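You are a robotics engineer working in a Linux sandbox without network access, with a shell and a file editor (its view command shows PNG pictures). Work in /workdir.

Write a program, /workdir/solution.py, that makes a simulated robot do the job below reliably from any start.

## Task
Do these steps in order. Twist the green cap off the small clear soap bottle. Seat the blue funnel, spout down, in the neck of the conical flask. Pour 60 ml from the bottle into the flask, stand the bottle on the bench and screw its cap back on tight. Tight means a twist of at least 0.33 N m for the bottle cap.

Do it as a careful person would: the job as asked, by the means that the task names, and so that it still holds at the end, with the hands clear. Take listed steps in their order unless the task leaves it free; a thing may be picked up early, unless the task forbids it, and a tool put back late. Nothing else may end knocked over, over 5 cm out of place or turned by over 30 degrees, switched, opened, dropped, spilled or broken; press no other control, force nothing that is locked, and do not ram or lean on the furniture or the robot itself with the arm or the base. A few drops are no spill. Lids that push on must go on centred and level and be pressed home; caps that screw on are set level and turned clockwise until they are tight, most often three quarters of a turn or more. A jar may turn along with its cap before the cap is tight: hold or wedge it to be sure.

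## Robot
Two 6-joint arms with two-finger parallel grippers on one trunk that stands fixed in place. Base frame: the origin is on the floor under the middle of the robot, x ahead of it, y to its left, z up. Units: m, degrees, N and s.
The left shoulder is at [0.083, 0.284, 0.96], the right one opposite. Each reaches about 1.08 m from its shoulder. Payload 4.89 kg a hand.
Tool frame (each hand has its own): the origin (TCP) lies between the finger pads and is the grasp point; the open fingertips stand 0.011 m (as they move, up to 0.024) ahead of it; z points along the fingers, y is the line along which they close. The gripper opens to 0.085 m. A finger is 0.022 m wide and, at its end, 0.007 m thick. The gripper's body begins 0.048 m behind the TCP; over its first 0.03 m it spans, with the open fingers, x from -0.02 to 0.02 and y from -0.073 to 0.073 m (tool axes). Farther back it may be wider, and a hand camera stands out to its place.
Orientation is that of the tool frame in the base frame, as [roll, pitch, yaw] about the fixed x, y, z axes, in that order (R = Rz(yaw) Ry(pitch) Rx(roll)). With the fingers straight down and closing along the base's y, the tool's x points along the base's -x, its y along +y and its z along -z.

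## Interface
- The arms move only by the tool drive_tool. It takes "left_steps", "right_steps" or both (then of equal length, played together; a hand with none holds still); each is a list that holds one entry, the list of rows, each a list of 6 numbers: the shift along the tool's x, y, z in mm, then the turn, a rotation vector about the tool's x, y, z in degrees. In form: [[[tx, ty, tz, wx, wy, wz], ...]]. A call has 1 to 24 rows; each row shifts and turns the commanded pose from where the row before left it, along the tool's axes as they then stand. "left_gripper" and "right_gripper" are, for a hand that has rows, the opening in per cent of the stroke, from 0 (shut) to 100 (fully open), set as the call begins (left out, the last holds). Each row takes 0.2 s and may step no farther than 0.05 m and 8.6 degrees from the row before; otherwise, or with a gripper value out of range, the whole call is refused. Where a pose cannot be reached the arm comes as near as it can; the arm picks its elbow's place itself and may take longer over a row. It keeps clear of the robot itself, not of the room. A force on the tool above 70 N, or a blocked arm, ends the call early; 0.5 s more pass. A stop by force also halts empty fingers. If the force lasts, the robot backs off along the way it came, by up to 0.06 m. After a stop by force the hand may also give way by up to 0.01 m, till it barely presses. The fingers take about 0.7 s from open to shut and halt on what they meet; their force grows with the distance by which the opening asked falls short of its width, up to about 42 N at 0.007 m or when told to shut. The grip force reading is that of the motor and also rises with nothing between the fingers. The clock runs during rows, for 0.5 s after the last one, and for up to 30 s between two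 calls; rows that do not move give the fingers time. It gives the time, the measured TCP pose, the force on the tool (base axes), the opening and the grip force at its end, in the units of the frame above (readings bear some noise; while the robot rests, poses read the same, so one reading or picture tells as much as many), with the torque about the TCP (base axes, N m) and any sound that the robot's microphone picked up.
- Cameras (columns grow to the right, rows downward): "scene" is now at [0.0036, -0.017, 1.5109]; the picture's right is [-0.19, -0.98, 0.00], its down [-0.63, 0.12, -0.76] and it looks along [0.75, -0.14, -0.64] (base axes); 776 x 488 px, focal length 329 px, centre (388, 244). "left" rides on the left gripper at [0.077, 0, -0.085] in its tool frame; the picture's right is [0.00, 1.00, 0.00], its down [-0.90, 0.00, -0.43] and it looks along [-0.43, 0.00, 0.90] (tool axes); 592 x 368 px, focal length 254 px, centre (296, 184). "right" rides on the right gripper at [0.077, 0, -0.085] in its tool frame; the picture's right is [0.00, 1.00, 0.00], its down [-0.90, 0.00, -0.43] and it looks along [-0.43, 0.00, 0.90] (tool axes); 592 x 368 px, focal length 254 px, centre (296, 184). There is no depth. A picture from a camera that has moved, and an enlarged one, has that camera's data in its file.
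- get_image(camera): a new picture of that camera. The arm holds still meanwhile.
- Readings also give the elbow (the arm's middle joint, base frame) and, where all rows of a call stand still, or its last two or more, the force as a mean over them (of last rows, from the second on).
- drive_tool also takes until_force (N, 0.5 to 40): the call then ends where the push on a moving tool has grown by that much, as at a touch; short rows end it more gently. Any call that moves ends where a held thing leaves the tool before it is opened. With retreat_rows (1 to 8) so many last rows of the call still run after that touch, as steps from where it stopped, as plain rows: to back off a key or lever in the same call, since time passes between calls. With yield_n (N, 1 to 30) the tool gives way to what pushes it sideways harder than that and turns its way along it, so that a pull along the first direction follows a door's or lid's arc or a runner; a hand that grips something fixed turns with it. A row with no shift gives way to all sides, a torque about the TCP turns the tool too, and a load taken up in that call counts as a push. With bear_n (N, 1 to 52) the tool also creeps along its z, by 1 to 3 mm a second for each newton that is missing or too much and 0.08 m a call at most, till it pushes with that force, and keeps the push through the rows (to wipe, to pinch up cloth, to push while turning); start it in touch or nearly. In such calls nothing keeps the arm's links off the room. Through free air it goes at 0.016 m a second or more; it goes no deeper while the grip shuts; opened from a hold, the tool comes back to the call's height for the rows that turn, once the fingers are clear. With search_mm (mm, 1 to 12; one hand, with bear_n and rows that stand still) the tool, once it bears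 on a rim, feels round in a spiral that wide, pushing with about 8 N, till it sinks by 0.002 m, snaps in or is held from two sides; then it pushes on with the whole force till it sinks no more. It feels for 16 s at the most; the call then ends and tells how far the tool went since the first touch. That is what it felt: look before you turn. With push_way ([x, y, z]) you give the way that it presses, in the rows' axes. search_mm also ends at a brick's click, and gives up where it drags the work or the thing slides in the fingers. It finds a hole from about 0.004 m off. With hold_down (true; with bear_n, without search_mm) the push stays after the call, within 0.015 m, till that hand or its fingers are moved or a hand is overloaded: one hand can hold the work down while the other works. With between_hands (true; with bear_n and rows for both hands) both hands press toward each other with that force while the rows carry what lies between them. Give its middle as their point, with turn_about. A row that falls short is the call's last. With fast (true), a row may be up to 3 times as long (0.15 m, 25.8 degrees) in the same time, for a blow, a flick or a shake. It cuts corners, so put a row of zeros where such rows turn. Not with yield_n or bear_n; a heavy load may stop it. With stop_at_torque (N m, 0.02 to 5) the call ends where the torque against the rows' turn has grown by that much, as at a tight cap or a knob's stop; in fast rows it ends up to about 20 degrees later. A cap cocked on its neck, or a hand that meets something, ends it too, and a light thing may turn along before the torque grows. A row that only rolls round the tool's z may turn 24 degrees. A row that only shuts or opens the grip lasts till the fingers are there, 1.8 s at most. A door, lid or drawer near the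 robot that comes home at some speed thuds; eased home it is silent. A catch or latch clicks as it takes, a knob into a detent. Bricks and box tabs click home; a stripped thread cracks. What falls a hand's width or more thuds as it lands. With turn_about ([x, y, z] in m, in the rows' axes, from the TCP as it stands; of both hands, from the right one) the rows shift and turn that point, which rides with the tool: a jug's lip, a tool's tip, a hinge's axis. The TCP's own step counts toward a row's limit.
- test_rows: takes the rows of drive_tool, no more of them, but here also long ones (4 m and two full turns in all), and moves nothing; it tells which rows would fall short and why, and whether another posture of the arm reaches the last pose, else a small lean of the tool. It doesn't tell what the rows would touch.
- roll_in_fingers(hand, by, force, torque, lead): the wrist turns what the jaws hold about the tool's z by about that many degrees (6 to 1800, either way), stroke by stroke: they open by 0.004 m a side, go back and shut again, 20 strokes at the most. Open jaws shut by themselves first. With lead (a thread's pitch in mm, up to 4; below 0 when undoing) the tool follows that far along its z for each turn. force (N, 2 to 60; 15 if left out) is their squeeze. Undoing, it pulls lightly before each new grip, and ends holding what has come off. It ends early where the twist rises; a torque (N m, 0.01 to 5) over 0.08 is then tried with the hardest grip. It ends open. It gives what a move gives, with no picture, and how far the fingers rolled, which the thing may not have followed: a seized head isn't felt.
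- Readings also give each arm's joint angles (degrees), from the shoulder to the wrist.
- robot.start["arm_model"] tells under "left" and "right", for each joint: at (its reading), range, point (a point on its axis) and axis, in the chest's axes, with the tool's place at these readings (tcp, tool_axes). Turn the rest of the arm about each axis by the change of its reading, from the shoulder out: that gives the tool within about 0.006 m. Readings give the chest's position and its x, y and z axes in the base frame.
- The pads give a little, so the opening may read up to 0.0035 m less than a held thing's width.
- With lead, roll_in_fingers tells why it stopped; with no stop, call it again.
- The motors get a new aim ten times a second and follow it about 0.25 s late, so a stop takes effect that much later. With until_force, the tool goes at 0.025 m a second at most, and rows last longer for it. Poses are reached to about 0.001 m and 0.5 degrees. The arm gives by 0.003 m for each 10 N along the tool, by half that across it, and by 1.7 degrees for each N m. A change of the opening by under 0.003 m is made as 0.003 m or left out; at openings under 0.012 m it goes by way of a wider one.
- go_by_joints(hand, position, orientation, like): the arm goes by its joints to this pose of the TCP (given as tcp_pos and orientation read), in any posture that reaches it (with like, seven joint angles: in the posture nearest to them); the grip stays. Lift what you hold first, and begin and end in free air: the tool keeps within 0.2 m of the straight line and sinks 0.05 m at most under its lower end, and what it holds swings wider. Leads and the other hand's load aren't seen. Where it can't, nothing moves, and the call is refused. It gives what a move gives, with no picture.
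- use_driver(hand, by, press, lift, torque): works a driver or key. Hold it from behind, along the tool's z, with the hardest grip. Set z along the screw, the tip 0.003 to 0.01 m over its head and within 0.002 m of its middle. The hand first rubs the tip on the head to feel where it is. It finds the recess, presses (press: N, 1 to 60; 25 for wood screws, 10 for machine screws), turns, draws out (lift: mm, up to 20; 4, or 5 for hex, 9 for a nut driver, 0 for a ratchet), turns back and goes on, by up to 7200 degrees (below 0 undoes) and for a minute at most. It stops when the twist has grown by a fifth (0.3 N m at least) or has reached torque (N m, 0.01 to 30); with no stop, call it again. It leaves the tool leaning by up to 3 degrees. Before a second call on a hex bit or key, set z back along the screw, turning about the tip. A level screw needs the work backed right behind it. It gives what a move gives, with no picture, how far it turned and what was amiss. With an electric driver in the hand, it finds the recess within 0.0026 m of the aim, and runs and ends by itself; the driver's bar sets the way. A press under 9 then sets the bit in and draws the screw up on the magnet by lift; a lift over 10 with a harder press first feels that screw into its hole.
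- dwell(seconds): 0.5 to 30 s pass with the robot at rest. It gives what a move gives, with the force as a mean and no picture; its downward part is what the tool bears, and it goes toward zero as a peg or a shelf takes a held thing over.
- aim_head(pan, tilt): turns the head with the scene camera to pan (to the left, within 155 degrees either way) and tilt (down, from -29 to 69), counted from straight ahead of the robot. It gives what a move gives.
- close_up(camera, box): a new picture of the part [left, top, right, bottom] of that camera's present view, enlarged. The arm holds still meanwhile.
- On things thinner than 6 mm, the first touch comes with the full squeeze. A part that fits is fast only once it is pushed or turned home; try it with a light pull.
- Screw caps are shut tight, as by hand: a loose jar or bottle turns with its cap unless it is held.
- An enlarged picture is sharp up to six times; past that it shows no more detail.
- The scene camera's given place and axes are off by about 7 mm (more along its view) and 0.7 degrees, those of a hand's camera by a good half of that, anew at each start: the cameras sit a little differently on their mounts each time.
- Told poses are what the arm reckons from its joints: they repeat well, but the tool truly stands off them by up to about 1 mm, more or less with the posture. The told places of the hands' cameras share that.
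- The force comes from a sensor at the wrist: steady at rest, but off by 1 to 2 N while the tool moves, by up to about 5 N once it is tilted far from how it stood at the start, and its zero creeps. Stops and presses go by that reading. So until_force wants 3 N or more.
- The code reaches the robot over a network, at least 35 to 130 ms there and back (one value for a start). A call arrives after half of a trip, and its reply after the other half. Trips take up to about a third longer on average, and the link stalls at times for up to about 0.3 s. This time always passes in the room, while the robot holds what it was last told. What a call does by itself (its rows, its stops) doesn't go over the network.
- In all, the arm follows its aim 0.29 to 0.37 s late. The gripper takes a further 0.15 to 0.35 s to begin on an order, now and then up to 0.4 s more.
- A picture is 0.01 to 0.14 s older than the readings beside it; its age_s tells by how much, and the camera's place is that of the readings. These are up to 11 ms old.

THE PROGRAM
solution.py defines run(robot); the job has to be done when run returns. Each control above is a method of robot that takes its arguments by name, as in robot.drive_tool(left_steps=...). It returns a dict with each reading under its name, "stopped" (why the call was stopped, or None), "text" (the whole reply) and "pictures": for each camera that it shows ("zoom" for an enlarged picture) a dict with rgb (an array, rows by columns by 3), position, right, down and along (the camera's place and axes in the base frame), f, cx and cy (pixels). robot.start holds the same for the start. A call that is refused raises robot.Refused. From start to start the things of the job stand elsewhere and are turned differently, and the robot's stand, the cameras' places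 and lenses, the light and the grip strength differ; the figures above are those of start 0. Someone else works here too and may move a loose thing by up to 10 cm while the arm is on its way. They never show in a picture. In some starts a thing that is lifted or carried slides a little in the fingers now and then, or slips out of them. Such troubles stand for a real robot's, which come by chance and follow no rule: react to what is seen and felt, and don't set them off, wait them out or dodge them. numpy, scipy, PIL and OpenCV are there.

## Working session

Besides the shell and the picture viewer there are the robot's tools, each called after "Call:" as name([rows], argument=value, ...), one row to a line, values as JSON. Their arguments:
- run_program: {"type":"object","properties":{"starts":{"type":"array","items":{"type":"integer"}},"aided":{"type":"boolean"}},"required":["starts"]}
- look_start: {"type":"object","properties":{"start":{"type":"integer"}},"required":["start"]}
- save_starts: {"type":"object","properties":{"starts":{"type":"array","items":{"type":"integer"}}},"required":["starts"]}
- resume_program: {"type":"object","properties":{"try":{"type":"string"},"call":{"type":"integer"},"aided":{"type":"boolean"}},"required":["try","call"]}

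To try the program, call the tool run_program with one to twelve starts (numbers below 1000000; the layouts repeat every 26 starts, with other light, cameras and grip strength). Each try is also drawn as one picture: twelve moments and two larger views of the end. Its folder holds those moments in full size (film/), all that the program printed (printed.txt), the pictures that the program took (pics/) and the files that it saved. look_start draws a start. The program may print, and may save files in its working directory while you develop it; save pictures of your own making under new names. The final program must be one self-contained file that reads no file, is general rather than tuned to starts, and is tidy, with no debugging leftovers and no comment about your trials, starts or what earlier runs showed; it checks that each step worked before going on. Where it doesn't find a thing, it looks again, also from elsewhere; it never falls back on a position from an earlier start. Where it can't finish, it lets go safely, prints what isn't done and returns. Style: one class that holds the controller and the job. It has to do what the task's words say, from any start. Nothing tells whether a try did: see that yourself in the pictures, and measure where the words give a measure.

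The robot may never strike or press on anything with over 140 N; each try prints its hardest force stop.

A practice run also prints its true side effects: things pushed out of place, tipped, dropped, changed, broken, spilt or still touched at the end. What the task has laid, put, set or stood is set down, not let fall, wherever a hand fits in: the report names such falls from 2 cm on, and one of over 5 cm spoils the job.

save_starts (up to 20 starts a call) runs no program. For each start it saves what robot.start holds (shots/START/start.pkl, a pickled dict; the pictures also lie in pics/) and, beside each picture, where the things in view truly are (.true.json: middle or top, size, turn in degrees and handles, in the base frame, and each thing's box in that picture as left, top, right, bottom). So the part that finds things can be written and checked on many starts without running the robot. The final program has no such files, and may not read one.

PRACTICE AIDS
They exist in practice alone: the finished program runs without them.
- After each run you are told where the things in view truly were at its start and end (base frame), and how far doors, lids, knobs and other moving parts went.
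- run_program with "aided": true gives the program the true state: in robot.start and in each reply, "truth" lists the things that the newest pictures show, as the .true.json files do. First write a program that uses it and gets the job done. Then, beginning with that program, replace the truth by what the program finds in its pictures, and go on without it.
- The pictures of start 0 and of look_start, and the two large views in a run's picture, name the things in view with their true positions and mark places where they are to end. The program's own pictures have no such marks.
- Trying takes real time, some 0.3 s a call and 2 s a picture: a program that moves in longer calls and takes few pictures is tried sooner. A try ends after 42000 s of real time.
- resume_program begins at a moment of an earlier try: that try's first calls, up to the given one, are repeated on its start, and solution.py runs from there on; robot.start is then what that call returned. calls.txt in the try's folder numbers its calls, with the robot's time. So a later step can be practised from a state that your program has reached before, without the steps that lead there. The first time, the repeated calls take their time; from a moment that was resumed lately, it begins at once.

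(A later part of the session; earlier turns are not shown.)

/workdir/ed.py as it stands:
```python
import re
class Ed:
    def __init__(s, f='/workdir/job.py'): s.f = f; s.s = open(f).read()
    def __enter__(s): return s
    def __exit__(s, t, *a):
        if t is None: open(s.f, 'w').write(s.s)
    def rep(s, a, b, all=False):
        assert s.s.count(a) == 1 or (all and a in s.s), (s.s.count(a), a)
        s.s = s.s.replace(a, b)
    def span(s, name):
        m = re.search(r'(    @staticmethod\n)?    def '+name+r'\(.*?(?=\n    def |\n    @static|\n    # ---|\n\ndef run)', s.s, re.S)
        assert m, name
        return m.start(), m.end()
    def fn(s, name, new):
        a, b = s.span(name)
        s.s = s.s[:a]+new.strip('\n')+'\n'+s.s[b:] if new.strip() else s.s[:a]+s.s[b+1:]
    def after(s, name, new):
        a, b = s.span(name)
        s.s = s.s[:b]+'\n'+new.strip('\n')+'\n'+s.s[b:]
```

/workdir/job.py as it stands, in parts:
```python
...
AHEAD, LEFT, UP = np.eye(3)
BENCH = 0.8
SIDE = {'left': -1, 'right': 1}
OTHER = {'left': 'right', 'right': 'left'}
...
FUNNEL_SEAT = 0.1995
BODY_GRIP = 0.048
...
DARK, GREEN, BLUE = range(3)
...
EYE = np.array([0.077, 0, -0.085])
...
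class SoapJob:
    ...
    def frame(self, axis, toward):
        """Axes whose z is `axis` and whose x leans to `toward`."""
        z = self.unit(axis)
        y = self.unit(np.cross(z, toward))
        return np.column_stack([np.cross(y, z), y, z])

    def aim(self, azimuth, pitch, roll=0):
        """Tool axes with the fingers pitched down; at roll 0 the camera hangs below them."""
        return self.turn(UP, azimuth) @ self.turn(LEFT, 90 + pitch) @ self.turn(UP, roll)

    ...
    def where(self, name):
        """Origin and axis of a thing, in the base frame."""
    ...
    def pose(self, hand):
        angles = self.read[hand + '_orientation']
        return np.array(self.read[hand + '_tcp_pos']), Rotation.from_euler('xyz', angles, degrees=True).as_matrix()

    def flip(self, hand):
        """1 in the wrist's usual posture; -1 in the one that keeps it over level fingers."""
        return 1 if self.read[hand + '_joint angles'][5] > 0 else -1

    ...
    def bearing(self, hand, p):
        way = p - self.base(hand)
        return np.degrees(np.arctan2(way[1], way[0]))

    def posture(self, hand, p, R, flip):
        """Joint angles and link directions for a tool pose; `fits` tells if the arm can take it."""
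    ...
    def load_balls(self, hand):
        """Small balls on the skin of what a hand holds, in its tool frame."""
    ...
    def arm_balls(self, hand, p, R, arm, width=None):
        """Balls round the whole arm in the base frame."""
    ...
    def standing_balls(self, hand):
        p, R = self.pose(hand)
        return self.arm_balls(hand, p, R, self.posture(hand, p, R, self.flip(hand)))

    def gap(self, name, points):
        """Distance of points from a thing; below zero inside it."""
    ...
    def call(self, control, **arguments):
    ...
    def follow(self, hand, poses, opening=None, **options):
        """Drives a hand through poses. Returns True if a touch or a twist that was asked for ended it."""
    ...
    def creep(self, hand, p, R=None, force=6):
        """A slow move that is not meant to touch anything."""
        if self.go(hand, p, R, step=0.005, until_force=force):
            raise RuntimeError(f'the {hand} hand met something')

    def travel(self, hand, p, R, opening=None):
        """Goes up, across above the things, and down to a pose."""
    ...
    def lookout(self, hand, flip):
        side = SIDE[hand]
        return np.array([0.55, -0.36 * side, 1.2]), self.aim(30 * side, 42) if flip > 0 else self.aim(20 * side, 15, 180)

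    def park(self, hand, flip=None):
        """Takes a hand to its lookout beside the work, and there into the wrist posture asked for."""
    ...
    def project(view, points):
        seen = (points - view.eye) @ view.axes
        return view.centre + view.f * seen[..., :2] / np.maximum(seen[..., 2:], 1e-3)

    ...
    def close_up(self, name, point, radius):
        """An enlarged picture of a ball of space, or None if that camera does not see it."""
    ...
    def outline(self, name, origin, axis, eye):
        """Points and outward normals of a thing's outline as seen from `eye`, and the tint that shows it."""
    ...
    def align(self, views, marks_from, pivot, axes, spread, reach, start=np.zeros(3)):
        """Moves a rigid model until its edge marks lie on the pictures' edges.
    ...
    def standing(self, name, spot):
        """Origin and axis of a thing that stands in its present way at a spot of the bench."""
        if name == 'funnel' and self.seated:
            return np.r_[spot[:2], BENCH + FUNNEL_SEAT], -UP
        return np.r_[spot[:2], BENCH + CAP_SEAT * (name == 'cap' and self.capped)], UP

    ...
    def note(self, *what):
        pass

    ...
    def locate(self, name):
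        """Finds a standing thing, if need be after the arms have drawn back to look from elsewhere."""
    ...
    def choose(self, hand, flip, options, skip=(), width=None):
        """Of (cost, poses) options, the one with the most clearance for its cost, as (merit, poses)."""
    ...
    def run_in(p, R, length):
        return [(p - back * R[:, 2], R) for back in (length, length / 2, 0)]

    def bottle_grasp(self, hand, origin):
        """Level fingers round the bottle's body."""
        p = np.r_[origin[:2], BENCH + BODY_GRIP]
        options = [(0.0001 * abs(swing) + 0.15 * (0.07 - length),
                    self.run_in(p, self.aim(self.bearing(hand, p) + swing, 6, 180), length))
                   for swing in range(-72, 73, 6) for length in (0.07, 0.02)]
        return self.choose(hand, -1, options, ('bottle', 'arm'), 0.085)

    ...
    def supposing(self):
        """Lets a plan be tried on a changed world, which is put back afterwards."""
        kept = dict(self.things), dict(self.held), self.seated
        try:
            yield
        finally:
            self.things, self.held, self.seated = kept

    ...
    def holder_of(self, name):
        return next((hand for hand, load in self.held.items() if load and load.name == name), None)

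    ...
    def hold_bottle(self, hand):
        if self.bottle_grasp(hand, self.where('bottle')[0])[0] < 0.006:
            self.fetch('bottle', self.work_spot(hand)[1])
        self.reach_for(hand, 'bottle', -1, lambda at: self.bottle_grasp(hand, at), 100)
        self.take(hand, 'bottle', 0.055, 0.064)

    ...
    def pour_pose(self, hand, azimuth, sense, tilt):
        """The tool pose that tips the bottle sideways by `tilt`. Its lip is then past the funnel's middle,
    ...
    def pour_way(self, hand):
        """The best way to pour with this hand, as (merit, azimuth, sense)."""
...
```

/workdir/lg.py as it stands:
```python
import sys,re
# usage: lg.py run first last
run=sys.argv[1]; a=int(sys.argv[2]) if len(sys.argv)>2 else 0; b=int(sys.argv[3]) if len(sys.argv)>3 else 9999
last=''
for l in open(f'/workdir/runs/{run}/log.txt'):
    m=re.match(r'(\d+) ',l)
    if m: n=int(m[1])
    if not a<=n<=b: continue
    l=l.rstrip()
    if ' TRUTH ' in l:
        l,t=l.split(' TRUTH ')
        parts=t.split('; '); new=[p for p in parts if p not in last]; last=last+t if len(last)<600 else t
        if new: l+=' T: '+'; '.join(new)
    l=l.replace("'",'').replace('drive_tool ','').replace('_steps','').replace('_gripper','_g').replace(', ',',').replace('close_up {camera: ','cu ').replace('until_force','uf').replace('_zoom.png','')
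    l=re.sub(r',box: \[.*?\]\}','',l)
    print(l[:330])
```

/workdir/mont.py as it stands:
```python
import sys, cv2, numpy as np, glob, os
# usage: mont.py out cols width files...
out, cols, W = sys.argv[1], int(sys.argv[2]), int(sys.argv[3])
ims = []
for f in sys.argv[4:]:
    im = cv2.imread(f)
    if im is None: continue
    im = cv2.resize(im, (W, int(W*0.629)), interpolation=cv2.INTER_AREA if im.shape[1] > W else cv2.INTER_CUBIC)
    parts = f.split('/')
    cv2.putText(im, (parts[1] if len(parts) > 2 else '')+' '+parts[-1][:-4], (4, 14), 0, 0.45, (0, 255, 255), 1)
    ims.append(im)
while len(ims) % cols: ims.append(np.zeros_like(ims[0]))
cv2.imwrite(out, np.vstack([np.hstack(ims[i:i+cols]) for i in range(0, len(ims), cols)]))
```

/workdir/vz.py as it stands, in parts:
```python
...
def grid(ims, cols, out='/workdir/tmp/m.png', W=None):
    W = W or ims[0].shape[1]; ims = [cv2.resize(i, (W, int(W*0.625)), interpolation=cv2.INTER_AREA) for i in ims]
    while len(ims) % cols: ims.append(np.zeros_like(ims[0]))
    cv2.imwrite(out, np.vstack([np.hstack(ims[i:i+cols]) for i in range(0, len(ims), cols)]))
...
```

View /workdir/tmp/m.png

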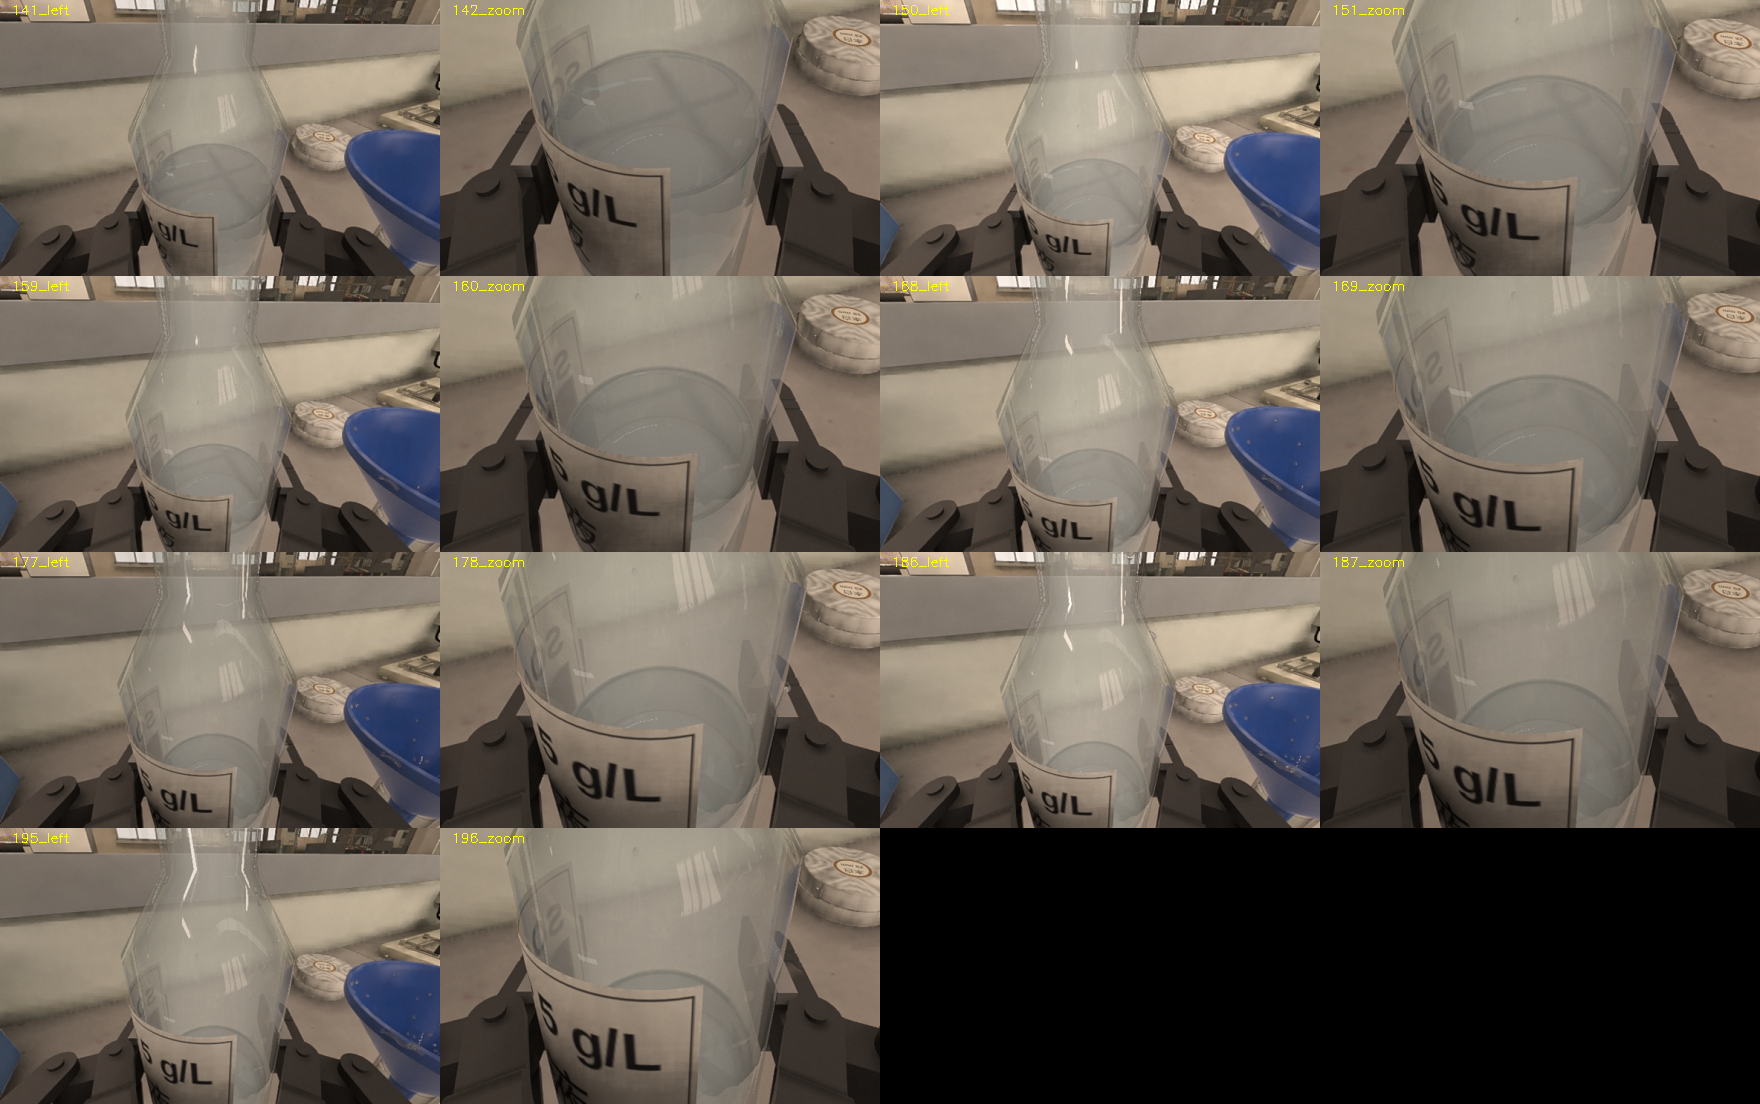

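```bash
cd /workdir && python lg.py 013_start13 136 200 | grep -E "TRUTH|T: bottle|LEVEL|left: 1[0-9]|left: 2[0-9]" | cut -c1-170; cat > t.py <<'E'
import numpy as np
from scipy.optimize import least_squares
T=[60,70,72,74,76,78,80,82,84,86,88,90,92,94,96,100]
C=[252,219.7,208.9,195.3,179.5,162.7,145.3,127.5,109.9,92.4,75.6,58.3,44.3,30.6,18.9,4]
def vol(h):
    z=np.linspace(3,h,200); r=np.interp(z,[3,7.2,100],[32.3,39.4,39.4-0.247*92.8]); return np.trapezoid(np.pi*r*r,z)/1000
lv=np.array([10.8,14.9,17.0,21.2,24.0,29.0])-1.2
V=np.array([vol(h) for h in lv]); print(V, np.diff(np.r_[0,V]))
D=((84,8),(86,8),(86,12),(90,5),(90,10),(93,10))
def sim(v,top,hold,k,n,e0):
    th=np.r_[np.linspace(top-15,top,9),[top]*hold,top-5,top-11,top-17]
    tt=np.interp(np.arange(0,len(th)-1,0.1),np.arange(len(th)),th)
    for t in tt: v-=0.02*k*(max(v-np.interp(t,T,C)-e0,0)/30)**n
    return v
def res(p,n=None):
    v=p[0]; out=[]
    for top,hold in D: v=sim(v,top,hold,p[1],n or p[2],0); out.append(p[0]-v)
    return np.diff(np.r_[0,out])-np.diff(np.r_[0,V])
for n in (None,1,1.5,2):
    r=least_squares(res,[165,8,1.5],args=(n,)); print(n,r.x.round(2),r.fun.round(2))
E
python t.py
```

```text
136 {left: 13} t=227.8 p=[1.0217,0.1074,1.0393] F=[0.8,1.8,-2.3] T=[0.04,-0.11,-0.32] w=0.0583/41.5 q=[32.7,1.1,-79.5,-71.5]
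137 {left: 23} t=233.2 p=[1.0216,0.1106,1.0382] F=[0.8,1.1,-1.9] T=[0.05,-0.08,-0.23] w=0.0581/40.9 q=[33.6,1.8,-79.2,-69.5]
138 get_image {camera: left} -> 164_left.png T: bottle [1.006,0.093,1.047] y171.0 t69; funnel [0.989,0.001,0.937] y-95.0 t177; flask [0.99,0.011,0.867] y-180.0 t0; cap [0
139 {left: 13} t=236.6 p=[1.0388,0.1486,0.9924] F=[0.9,1.0,-2.0] T=[0.02,-0.08,-0.23] w=0.0581/40.9 q=[28.1,-2.9,-69.9,-2.6]
140    # LEVEL (86,12)
141 get_image {camera: left} -> 168_left.png T: bottle [1.032,0.151,1.017] y-167.0 t1
144 {left: 13} t=241.9 p=[1.0192,0.1031,1.0398] F=[1.2,1.2,-2.3] T=[0.05,-0.12,-0.26] w=0.0581/40.9 q=[33.9,2.3,-79.7,-75.1]
145 {left: 16} t=245.9 p=[1.019,0.1048,1.0404] F=[1.1,1.3,-1.7] T=[0.06,-0.08,-0.26] w=0.0581/40.3 q=[34.2,2.5,-80.2,-73.7]
146 get_image {camera: left} -> 173_left.png T: bottle [1.003,0.086,1.048] y171.0 t73
147 {left: 13} t=249.3 p=[1.0393,0.1484,0.9936] F=[0.7,1.0,-1.6] T=[0.04,-0.05,-0.2] w=0.0581/40.8 q=[27.3,-3.5,-69.3,-2.5]
148    # LEVEL (90,5)
149 get_image {camera: left} -> 177_left.png T: bottle [1.033,0.151,1.018] y-168.0 t3
152 {left: 13} t=254.7 p=[1.0188,0.103,1.0398] F=[0.9,1.4,-1.6] T=[0.07,-0.05,-0.29] w=0.0581/41.0 q=[34.0,2.3,-80.5,-75.3]
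153 {left: 21} t=259.6 p=[1.0201,0.105,1.0396] F=[0.9,0.7,-1.2] T=[0.09,-0.01,-0.18] w=0.0581/40.3 q=[33.9,2.4,-79.6,-73.3]
154 get_image {camera: left} -> 182_left.png T: bottle [1.004,0.086,1.047] y171.0 t73; cap [0.865,-0.239,0.809] y-39.0 t0
155 {left: 13} t=263.1 p=[1.0387,0.1482,0.9924] F=[1.0,1.3,-2.0] T=[0.01,-0.12,-0.27] w=0.0581/40.4 q=[27.6,-3.4,-69.3,-2.2]
156    # LEVEL (90,10)
157 get_image {camera: left} -> 186_left.png T: bottle [1.032,0.151,1.015] y-168.0 t4
160 {left: 13} t=268.4 p=[1.0175,0.0985,1.0409] F=[0.5,1.5,-2.1] T=[0.04,-0.13,-0.27] w=0.0581/41.6 q=[34.6,3.2,-80.5,-78.3]
161 {left: 21} t=273.3 p=[1.0174,0.1015,1.0395] F=[0.7,1.0,-1.6] T=[0.05,-0.11,-0.2] w=0.0581/39.8 q=[34.7,3.0,-80.3,-76.8]
162 get_image {camera: left} -> 191_left.png T: bottle [1.002,0.082,1.045] y172.0 t77; cap [0.865,-0.239,0.809] y-39.0 t0
163 {left: 13} t=276.8 p=[1.0389,0.1489,0.9932] F=[0.7,1.1,-1.8] T=[0.01,-0.11,-0.23] w=0.0581/39.9 q=[28.1,-2.9,-69.7,-2.1]
164    # LEVEL (93,10)
165 get_image {camera: left} -> 195_left.png T: bottle [1.033,0.151,1.018] y-167.0 t6
170 {left: 17} t=283.3 p=[0.7204,0.0997,0.8734] F=[0.7,1.1,-1.1] T=[0.05,-0.02,-0.23] w=0.0581/40.3 q=[107.1,46.4,-74.2,-1.9]
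171 cu left -> 201 T: bottle [0.715,0.102,0.898] y-170.0 t6; cap [0.865,-0.239,0.809] y-39.0 t0
174 {left: 19,uf: 4} t=287.8 p=[0.7251,0.0999,0.8474] F=[-1.0,1.5,0.5] T=[0.1,0.15,-0.21] w=0.0581/39.7 q=[107.2,52.2,-74.1,-1.9] >> ["stopped in row 5 (left hand): the f
176 get_image {camera: right} -> 206_right.png T: bottle [0.718,0.103,0.872] y-170.0 t4
[ 28.54278536  47.43904907  56.73398347  74.56229347  85.89479796
 105.06104737] [28.54278536 18.89626371  9.2949344  17.82831    11.33250449 19.1662494 ]
None [191.34   0.71   3.99] [-0.15  0.84  0.36  1.11  0.45 -1.03]
1 [152.86  16.72   1.5 ] [-0.5   1.84 -0.52  0.99  1.33 -0.39]
1.5 [158.63  13.56   1.5 ] [-0.32  1.39 -0.16  1.08  0.86 -0.66]
2 [164.97   9.23   1.5 ] [-0.24  1.17  0.04  1.1   0.67 -0.8 ]/workdir/t.py:13: RuntimeWarning: overflow encountered in scalar power
  for t in tt: v-=0.02*k*(max(v-np.interp(t,T,C)-e0,0)/30)**n
numpy/lib/_function_base_impl.py:1518: RuntimeWarning: invalid value encountered in subtract
  a = op(a[slice1], a[slice2])
```

```bash
cd /workdir && python - <<'E'
from ed import Ed
with Ed() as e:
    e.rep("CAP_SEAT = 0.1228\n", """FLASK_INSIDE = np.array([(0.0323, 0.003), (0.0394, 0.0072), (0.0165, 0.1)])
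# What the bottle keeps (ml) when it is tipped by so many degrees.
CAPACITY = np.array([(60, 252), (70, 220), (74, 195), (78, 163), (86, 92), (90, 58), (96, 19), (104, 0)])
WANTED = 60
CAP_SEAT = 0.1228
""")
    e.rep("        self.tab = None\n", "        self.tab = None\n        self.poured = 0\n        self.content = 200\n")
    e.rep('''    def standing_balls(self, hand):
        p, R = self.pose(hand)
        return self.arm_balls(hand, p, R, self.posture(hand, p, R, self.flip(hand)))
''', '''    def standing_balls(self, hand):
        p, R = self.pose(hand)
        return self.arm_balls(hand, p, R, self.posture(hand, p, R, self.flip(hand)))

    def swept_balls(self, hand, poses, flip, width=None):
        """Balls round an arm and round its load over these poses; None if one is out of reach."""
        arms, loads = [], []
        load = self.load_balls(hand)
        for p, R in poses:
            arm = self.posture(hand, p, R, flip)
            if not arm.fits:
                return None
            arms.append(self.arm_balls(hand, p, R, arm, width))
            loads.append(np.c_[p + load[:, :3] @ R.T, load[:, 3]])
        return np.vstack(arms), np.vstack(arms + loads)

    @staticmethod
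    def apart(some, others):
        return (cdist(some[:, :3], others[:, :3]) - some[:, 3:] - others[:, 3]).min()
''')
    e.rep('''        arms, loads = [], []
        load = self.load_balls(hand)
        for p, R in poses:
            arm = self.posture(hand, p, R, flip or self.flip(hand))
            if not arm.fits:
                return -1
            arms.append(self.arm_balls(hand, p, R, arm, width))
            loads.append(np.c_[p + load[:, :3] @ R.T, load[:, 3]])
        arms = np.vstack(arms)
        balls = np.vstack([arms, *loads])
''', '''        swept = self.swept_balls(hand, poses, flip or self.flip(hand), width)
        if swept is None:
            return -1
        arms, balls = swept
''')
    e.rep('''            other = self.standing_balls(OTHER[hand])
            gaps.append(norm(centres[:, None] - other[:, :3], axis=2) - radii[:, None] - other[:, 3])
''', '''            gaps.append(self.apart(balls, self.standing_balls(OTHER[hand])))
''')
    e.rep("from scipy.spatial.transform", "from scipy.spatial.distance import cdist\nfrom scipy.spatial.transform")
    e.rep('''        options = [(0.0001 * abs(swing) + 0.15 * (0.07 - length),
                    self.run_in(p, self.aim(self.bearing(hand, p) + swing, 6, 180), length))
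                   for swing in range(-72, 73, 6) for length in (0.07, 0.02)]
''', '''        options = []
        for swing in range(-72, 73, 6):
            R = self.aim(self.bearing(hand, p) + swing, 6, 180)
            options += [(0.0001 * abs(swing) + 0.15 * (0.07 - length), self.run_in(p - 0.006 * R[:, 2], R, length))
                        for length in (0.07, 0.02)]
''')
    e.rep("origin=-BODY_GRIP * AHEAD, axis=AHEAD)", "origin=0.006 * UP - BODY_GRIP * AHEAD, axis=AHEAD)")
    e.rep('''        if name == 'cap' and self.capped:
            origin, axis = self.where('bottle')
            return origin + CAP_SEAT * axis, axis
''', '''        if name == 'cap' and self.capped:
            origin, axis = self.where('bottle')
            return origin + CAP_SEAT * axis, axis
        if name == 'funnel' and self.seated:
            return self.things['flask'][0] + FUNNEL_SEAT * UP, -UP
''')
    e.rep('''            name, origin = 'bottle', origin - CAP_SEAT * axis
''', '''            name, origin = 'bottle', origin - CAP_SEAT * axis
        if name == 'funnel' and self.seated:
            name, origin, axis = 'flask', np.r_[origin[:2], BENCH], UP
''')
    e.after('pour_way', '''
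    def gauge_pose(self, hand, busy):
        """A pose from which this hand's camera has a close, low view of the flask and is clear of the `busy` balls."""
        flask = self.where('flask')[0]
        options = []
        for distance, rise in ((0.26, 20), (0.34, 20), (0.45, 24), (0.6, 28)):
            for swing in range(-70, 71, 10):
                azimuth = self.bearing(hand, flask) + swing
                R = self.aim(azimuth, rise + 25)
                p = flask + 0.01 * UP - distance * self.aim(azimuth, rise)[:, 2] - R @ EYE
                swept = self.swept_balls(hand, [(p, R)], 1)
                behind = flask + 0.11 * self.level(azimuth)
                sight = flask + np.linspace(-0.2, 0.1, 20)[:, None] * self.level(azimuth)
                if swept and self.apart(swept[0], busy) > 0.02 and self.gap('cap', sight).min() > 0.04 and (
                        self.machine is None or np.any(behind[:2] < self.machine - 0.02)):
                    options.append((0.00005 * abs(swing) + 0.04 * (distance - 0.26), [(p, R)]))
        poses = self.choose(hand, 1, options)[1]
        return poses[0] if poses else self.lookout(hand, 1)

    def gauge(self, camera):
        """How many ml the flask holds, from the liquid's far edge and the near edge of its floor; None if unseen."""
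        origin = self.where('flask')[0]
        view = self.close_up(camera, origin + 0.015 * UP, 0.045)
        return None if view is None else self.read_gauge(view, origin)

    def read_gauge(self, view, origin):
        near, across, _ = self.frame(UP, view.eye - origin).T
        radii, heights = FLASK_INSIDE.T

        def darkening(side, radius, height):
            """How much darker the picture is just below each arc than just above it."""
            around = np.radians(np.linspace(-45, 45, 31))[:, None]
            arcs = origin + radius[:, None, None] * (side * np.cos(around) * near + np.sin(around) * across)
            pixels = self.project(view, arcs + height[:, None, None] * UP) - 0.5
            dark = np.median(map_coordinates(view.tints[DARK], pixels.T[::-1], order=1, mode='nearest'), axis=0)
            return np.convolve(np.pad(dark, 6, 'edge'), np.r_[[-1] * 6, 0, [1] * 6] / 6, 'valid')

        floors = np.arange(0, 0.006, 0.0001)
        step = -darkening(1, np.full(len(floors), radii[0]), floors)
        self.note('floor', floors[step.argmax()], step.max().round(2))
        if step.max() < 0.7:
            return None
        origin = origin + (floors[step.argmax()] - heights[0]) * UP
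        levels = np.arange(heights[0], 0.04, 0.0001)
        radius = np.interp(levels, heights, radii)
        step = darkening(-1, radius, levels)
        self.note('level', levels[step.argmax()], step.max().round(2))
        if step.max() < 2:
            return 0
        top = np.nonzero(step > max(2, 0.6 * step.max()))[0][-1]
        first = max(top - 10, 0)
        level = levels[first + step[first:top + 1].argmax()] - MENISCUS
        return 1e6 * np.pi * 0.0001 * (radius[levels < level] ** 2).sum()

    @staticmethod
    def dose(top, rows):
        """The bottle's tilt, row by row, while it gives one dose."""
        return [*np.linspace(top - 15, top, 9)[1:], *[top] * rows, top - 5, top - 11, top - 17]

    def outflow(self, content, top, rows):
        """The ml that a dose gives. The lip is a weir: the flow grows with the square of the excess."""
        left = np.array(content, float)
        tilts = self.dose(top, rows)
        for tilt in np.interp(np.arange(0, len(tilts) - 1, 0.25), np.arange(len(tilts)), tilts):
            left = left - 0.05 * 0.0103 * np.maximum(left - np.interp(tilt, *CAPACITY.T), 0) ** 2
        return content - left

    def get_ready_to_pour(self):
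        """Brings the bottle upright beside the funnel and a camera to the flask. Gives the hand and its way to pour."""
        pourer = self.holder_of('bottle')
        if pourer is None:
            self.locate('bottle')
            self.locate('flask')
            pourer = max(SIDE, key=self.pourer_merit)
            self.park(OTHER[pourer], 1)
            self.hold_bottle(pourer)
        watcher = OTHER[pourer]
        for _ in range(4):
            flask = self.locate('flask')
            _, azimuth, sense = self.pour_way(pourer)
            if azimuth is None:
                raise RuntimeError('no room to pour')
            poses = [self.pour_pose(pourer, azimuth, sense, tilt) for tilt in (0, 25, 50, 75, 100)]
            self.travel(pourer, *poses[0])
            self.travel(watcher, *self.gauge_pose(watcher, self.swept_balls(pourer, poses, -1)[1]))
            if norm(self.locate('flask') - flask) < 0.012:
                return pourer, azimuth, sense
            self.park(watcher)
        raise RuntimeError('the flask does not stay put')

    def pourer_merit(self, hand):
        with self.supposing():
            self.held[hand] = SimpleNamespace(name='bottle', origin=0.006 * UP - BODY_GRIP * AHEAD, axis=AHEAD)
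            merit = self.pour_way(hand)[0]
        return merit + max(self.bottle_grasp(hand, self.where('bottle')[0])[0], -0.02)

    def pour(self):
        """Pours in doses; after each, the level in the flask tells what is missing and how full the bottle is."""
        pourer, azimuth, sense = self.get_ready_to_pour()
        tilt = 0

        def tip(tilts):
            self.follow(pourer, [self.pour_pose(pourer, azimuth, sense, t) for t in tilts])
            return tilts[-1]

        for _ in range(12):
            missing = WANTED - self.poured
            if missing < 1:
                break
            share = 32 if self.poured == 0 else max(0.8 * missing, min(missing, 5))
            rows = 8 if share > 12 else 3
            tops = np.arange(66, 104, 0.1)
            top = next((top for top in tops if self.outflow(self.content, top, rows) >= share), tops[-1])
            tip(np.linspace(tilt, top - 15, int(abs(top - 15 - tilt) / 5.5) + 2)[1:])
            tilt = tip(self.dose(top, rows))
            self.call('dwell', seconds=2)
            now = self.gauge(OTHER[pourer])
            self.note('DOSE', round(top, 1), rows, 'content', round(self.content, 1), 'meant', round(share, 1), 'now', now)
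            if now is None:
                raise RuntimeError('the level in the flask was not made out')
            given = max(now - self.poured, 0.2) if now else 6
            contents = np.arange(30.0, 260)
            self.content = np.interp(given, self.outflow(contents, top, rows), contents) - given
            self.poured = max(now, self.poured)
        tip(np.linspace(tilt, 0, 15)[1:])
        self.park(OTHER[pourer])
''')
    e.rep("WANTED = 60\n", "WANTED = 60\nMENISCUS = 0.0005\n")
    e.rep('''        self.things['funnel'] = self.standing('funnel', self.where('flask')[0])
        self.creep(seater''', '''        self.creep(seater''')
    e.rep('''                self.things['funnel'] = self.standing('funnel', self.where('flask')[0])
''', '')
E
cat > t.py <<'E'
from vz import *
run='013_start13'
for n in (143,152,161,170,179,188,197,207,211):
    j,v,m=load(run,n); o,a=j.where('flask'); j.note=lambda *w: print('   ',*w,end='')
    sh,Rr,s=j.align([v],lambda e:j.outline('flask',o,a,e),o,np.eye(3),[.01,.01,0,0,0,0],0.003); o=o+sh
    print(n, j.read_gauge(v,o))
E
python t.py
```

```text
    floor 0.0024000000000000002 2.59    level 0.006999999999999993 0.18143 0
    floor 0.0019 2.03    level 0.011799999999999984 1.4152 0
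    floor 0.0019 2.0    level 0.01609999999999998 1.37161 0
    floor 0.002 2.0    level 0.017799999999999976 1.32170 0
    floor 0.0018000000000000002 1.88    level 0.022799999999999966 1.39179 0
    floor 0.0019 1.82    level 0.02489999999999996 1.45188 0
    floor 0.0018000000000000002 1.85    level 0.03059999999999995 1.33197 0
    floor 0.0029000000000000002 4.63    level 0.023199999999999964 2.68207 85.46951086007078
    floor 0.0028 4.42    level 0.0033999999999999994 1.41211 0
```

```bash
cd /workdir && python lg.py 009_start13 22 52 | cut -c1-260
```

```text
22 cu left -> 025 T: bottle [0.698,0.033,0.869] y173.0 t0; funnel [0.723,-0.173,0.862] y97.0 t0; flask [0.99,0.011,0.867] y-180.0 t0; cap [0.698,0.033,0.932] y173.0 t0
22    # confirm left cap [0.6988 0.0326 0.9228] 1.0
23 {left: 5} t=22.4 p=[0.6389,0.0689,0.8667] F=[0.9,1.4,-1.1] T=[-0.03,-0.12,-0.27] w=0.0851/0.0 q=[117.5,53.7,-71.9,-1.7]
24 cu left -> 027
24    # confirm left cap [0.701  0.0303 0.9228] 0.96
25 {left: 15,uf: 4} t=26.3 p=[0.7018,0.0315,0.8598] F=[0.0,1.3,-0.7] T=[-0.02,-0.1,-0.2] w=0.0851/0.0 q=[104.3,47.0,-74.5,-1.3]
26 cu left -> 030
26    # confirm left cap [0.699  0.0319 0.9228] 0.84
27 {left: 2} t=27.6 p=[0.6991,0.0315,0.86] F=[1.3,1.5,-1.0] T=[-0.02,-0.11,-0.33] w=0.0851/0.1 q=[105.0,48.0,-74.6,-1.4]
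28 {left: 2,left_g: 0} t=29.9 p=[0.699,0.0317,0.86] F=[1.1,1.2,-1.1] T=[-0.05,-0.16,-0.28] w=0.0607/43.2 q=[105.0,48.1,-74.6,-1.3]
29 {right: 14,right_g: 70} t=34.1 p=[0.6974,0.0315,1.0072] F=[0.2,-0.5,0.7] T=[0.06,0.02,0.01] w=0.0592/0.1 q=[53.7,94.7,90.2,-9.8]
30 cu left -> 035 T: bottle [0.698,0.033,0.869] y172.0 t0; cap [0.698,0.033,0.932] y172.0 t0
30    # confirm left cap [0.6992 0.0315 0.9228] 0.92
31 {right: 1} t=35.1 p=[0.6997,0.0315,1.0081] F=[-0.1,-0.3,0.2] T=[0.03,-0.01,0.0] w=0.0592/0.0 q=[52.5,93.7,89.9,-9.9]
32 cu left -> 037 T: bottle [0.698,0.032,0.869] y172.0 t0; cap [0.698,0.032,0.932] y172.0 t0
32    # confirm left cap [0.6991 0.0309 0.9228] 0.92
33 {right: 13,uf: 4} t=38.6 p=[0.6996,0.0317,0.948] F=[0.1,-0.1,0.1] T=[0.01,0.01,0.01] w=0.0592/0.0 q=[59.4,102.2,90.1,-9.9]
34 cu left -> 039
34    # confirm left cap [0.6989 0.0304 0.9228] 0.64
35 {right: 2} t=39.9 p=[0.6988,0.0298,0.9474] F=[0.4,-0.4,0.2] T=[0.05,0.05,0.02] w=0.0592/0.0 q=[60.0,102.5,90.1,-9.9]
36 {right: 2} t=41.0 p=[0.6988,0.031,0.9482] F=[-0.5,-0.1,0.3] T=[0.01,-0.06,0.01] w=0.0592/0.0 q=[59.8,102.3,90.1,-9.9]
37 {right: 2} t=42.1 p=[0.6987,0.0308,0.9474] F=[0.0,0.1,0.4] T=[-0.02,0.01,0.02] w=0.0592/0.0 q=[60.3,102.9,89.7,-10.0]
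38 roll_in_fingers {hand: right,by: -900,force: 40,lead: -3} t=75.1 p=[0.6984,0.0322,0.956] F=[-0.2,0.2,-0.1] T=[-0.02,-0.03,-0.02] w=0.0376/43.7 q=[57.9,100.0,90.2,-156.2] >> [fingers rolled: -321.0,strokes: 4,stopped: it has come off its thread and is still 
39 {right: 2,right_g: 0} t=76.2 p=[0.6984,0.0322,0.9559] F=[-0.3,0.4,0.1] T=[-0.06,-0.04,-0.02] w=0.0376/43.7 q=[57.9,100.0,90.2,-156.2]
40 {right: 8,uf: 8} t=78.5 p=[0.6979,0.0323,0.9913] F=[0.1,-0.4,-0.6] T=[0.06,0.0,0.0] w=0.0376/43.6 q=[54.2,95.4,90.2,-156.2]
41 cu right -> 048 T: bottle [0.698,0.032,0.869] y173.0 t0; cap [0.698,0.032,0.976] y141.0 t0
41    # examine cap [ 0.0014 -0.0001  0.0003] 3.13 [0.98]
42 {right: 24} t=84.2 p=[0.8544,-0.218,0.9986] F=[0.4,-0.1,0.0] T=[0.0,0.06,0.01] w=0.0376/43.7 q=[37.4,85.4,90.5,-21.0]
43 {right: 7} t=86.4 p=[0.8675,-0.2392,0.8493] F=[0.3,-0.5,0.2] T=[0.08,0.04,0.0] w=0.0367/44.3 q=[50.0,102.9,90.7,-9.6]
44 cu right -> 052 T: cap [0.865,-0.24,0.833] y-38.0 t5
45 cu left -> 053
45    # examine cap [-0.0007 -0.0003 -0.0006] 4.21 [0.94 0.59]
46 {right: 7,uf: 4} t=88.8 p=[0.8671,-0.2392,0.8288] F=[-0.3,0.2,0.2] T=[-0.03,-0.05,0.01] w=0.0367/43.2 q=[57.6,113.2,89.2,-9.4]
47 {right: 19,uf: 4} t=90.9 p=[0.8672,-0.2391,0.8252] F=[-0.8,-0.3,1.8] T=[0.02,-0.12,0.01] w=0.0367/43.6 q=[57.7,113.6,89.2,-9.4] >> ["stopped in row 7 (right hand): the force on the tool changed by as much as was asked; the commanded pose now lies on the row
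48 {right: 2,right_g: 100} t=93.0 p=[0.8672,-0.2391,0.8251] F=[-0.6,-0.3,1.1] T=[0.03,-0.08,0.02] w=0.0851/0.0 q=[57.7,113.6,89.2,-9.4]
49 {right: 16} t=97.0 p=[0.5505,-0.3579,1.2012] F=[-1.1,-0.5,-0.3] T=[0.07,-0.14,0.02] w=0.0851/0.1 q=[101.7,104.5,72.0,-45.0]
50 {left: 2,left_g: 100} t=98.5 p=[0.6993,0.0317,0.86] F=[1.0,1.5,-0.8] T=[0.0,-0.09,-0.3] w=0.0851/0.1 q=[105.0,48.1,-74.8,-1.3]
51 {left: 16} t=102.4 p=[0.55,0.3596,1.2001] F=[1.2,1.3,-0.6] T=[0.0,-0.06,-0.28] w=0.0851/0.1 q=[107.9,-22.2,-38.8,-19.4]
51    # STATE uncap at call 51
52 go_by_joints {hand: left} t=105.8 p=[0.5501,0.3603,1.1999] F=[0.4,0.3,-0.6] T=[-0.05,0.0,-0.06] w=0.0851/0.2 q=[102.0,104.4,71.5,-45.6]
```

```bash
cd /workdir/runs && python ../mont.py /workdir/tmp/m.png 3 592 009_start13/pics/048* 009_start13/pics/047* 009_start13/pics/052* $(ls 009_start4/pics/* | grep -E "/0(5|6)[0-9]_(right|left|zoom).png" | head -0) 013_start13/pics/130* 013_start13/pics/131* 013_start13/pics/134* 013_start13/pics/136* 013_start13/pics/127* 009_start13/pics/039*
```

```text
[ WARN:0@0.020] global loadsave.cpp:275 findDecoder imread_('009_start13/pics/047*'): can't open/read file: check file path/integrity
```

View /workdir/tmp/m.png

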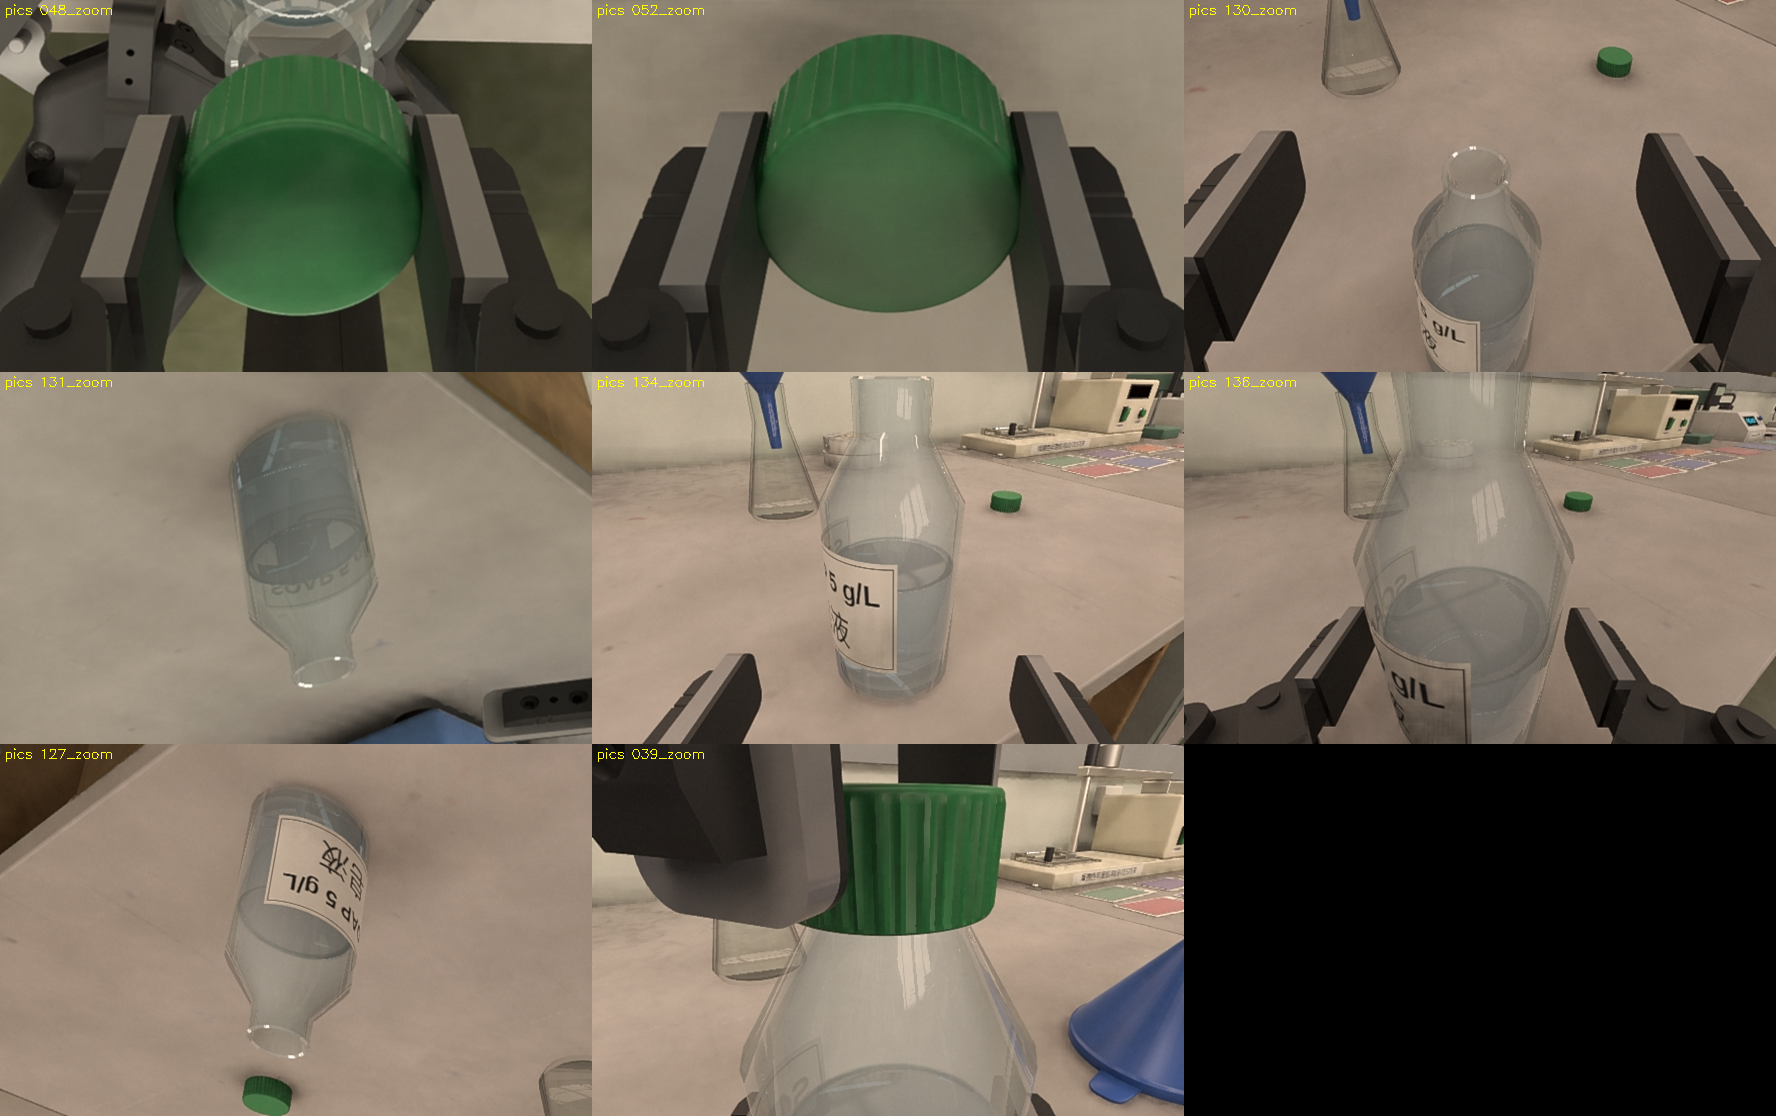

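```bash
cd /workdir && cat > t.py <<'E'
from vz import *
ims=[]
for run,n in (('013_start13',127),('013_start13',130),('013_start13',131),('013_start13',134)):
    j,v,m=load(run,n)
    r,g,b=np.log(cv2.GaussianBlur(v.rgb.astype(np.float32),(0,0),0.8)+12).transpose(2,0,1)
    for t in (-(r+g+b)/0.24, (b-r)/0.04, (b+g-2*r)/0.07-(r+g+b)/0.5):
        ims.append(cv2.cvtColor(np.clip((t-np.median(t))*30+90,0,255).astype(np.uint8),cv2.COLOR_GRAY2BGR))
grid(ims,3,W=560)
E
python t.py
```

```text
(no output)
```

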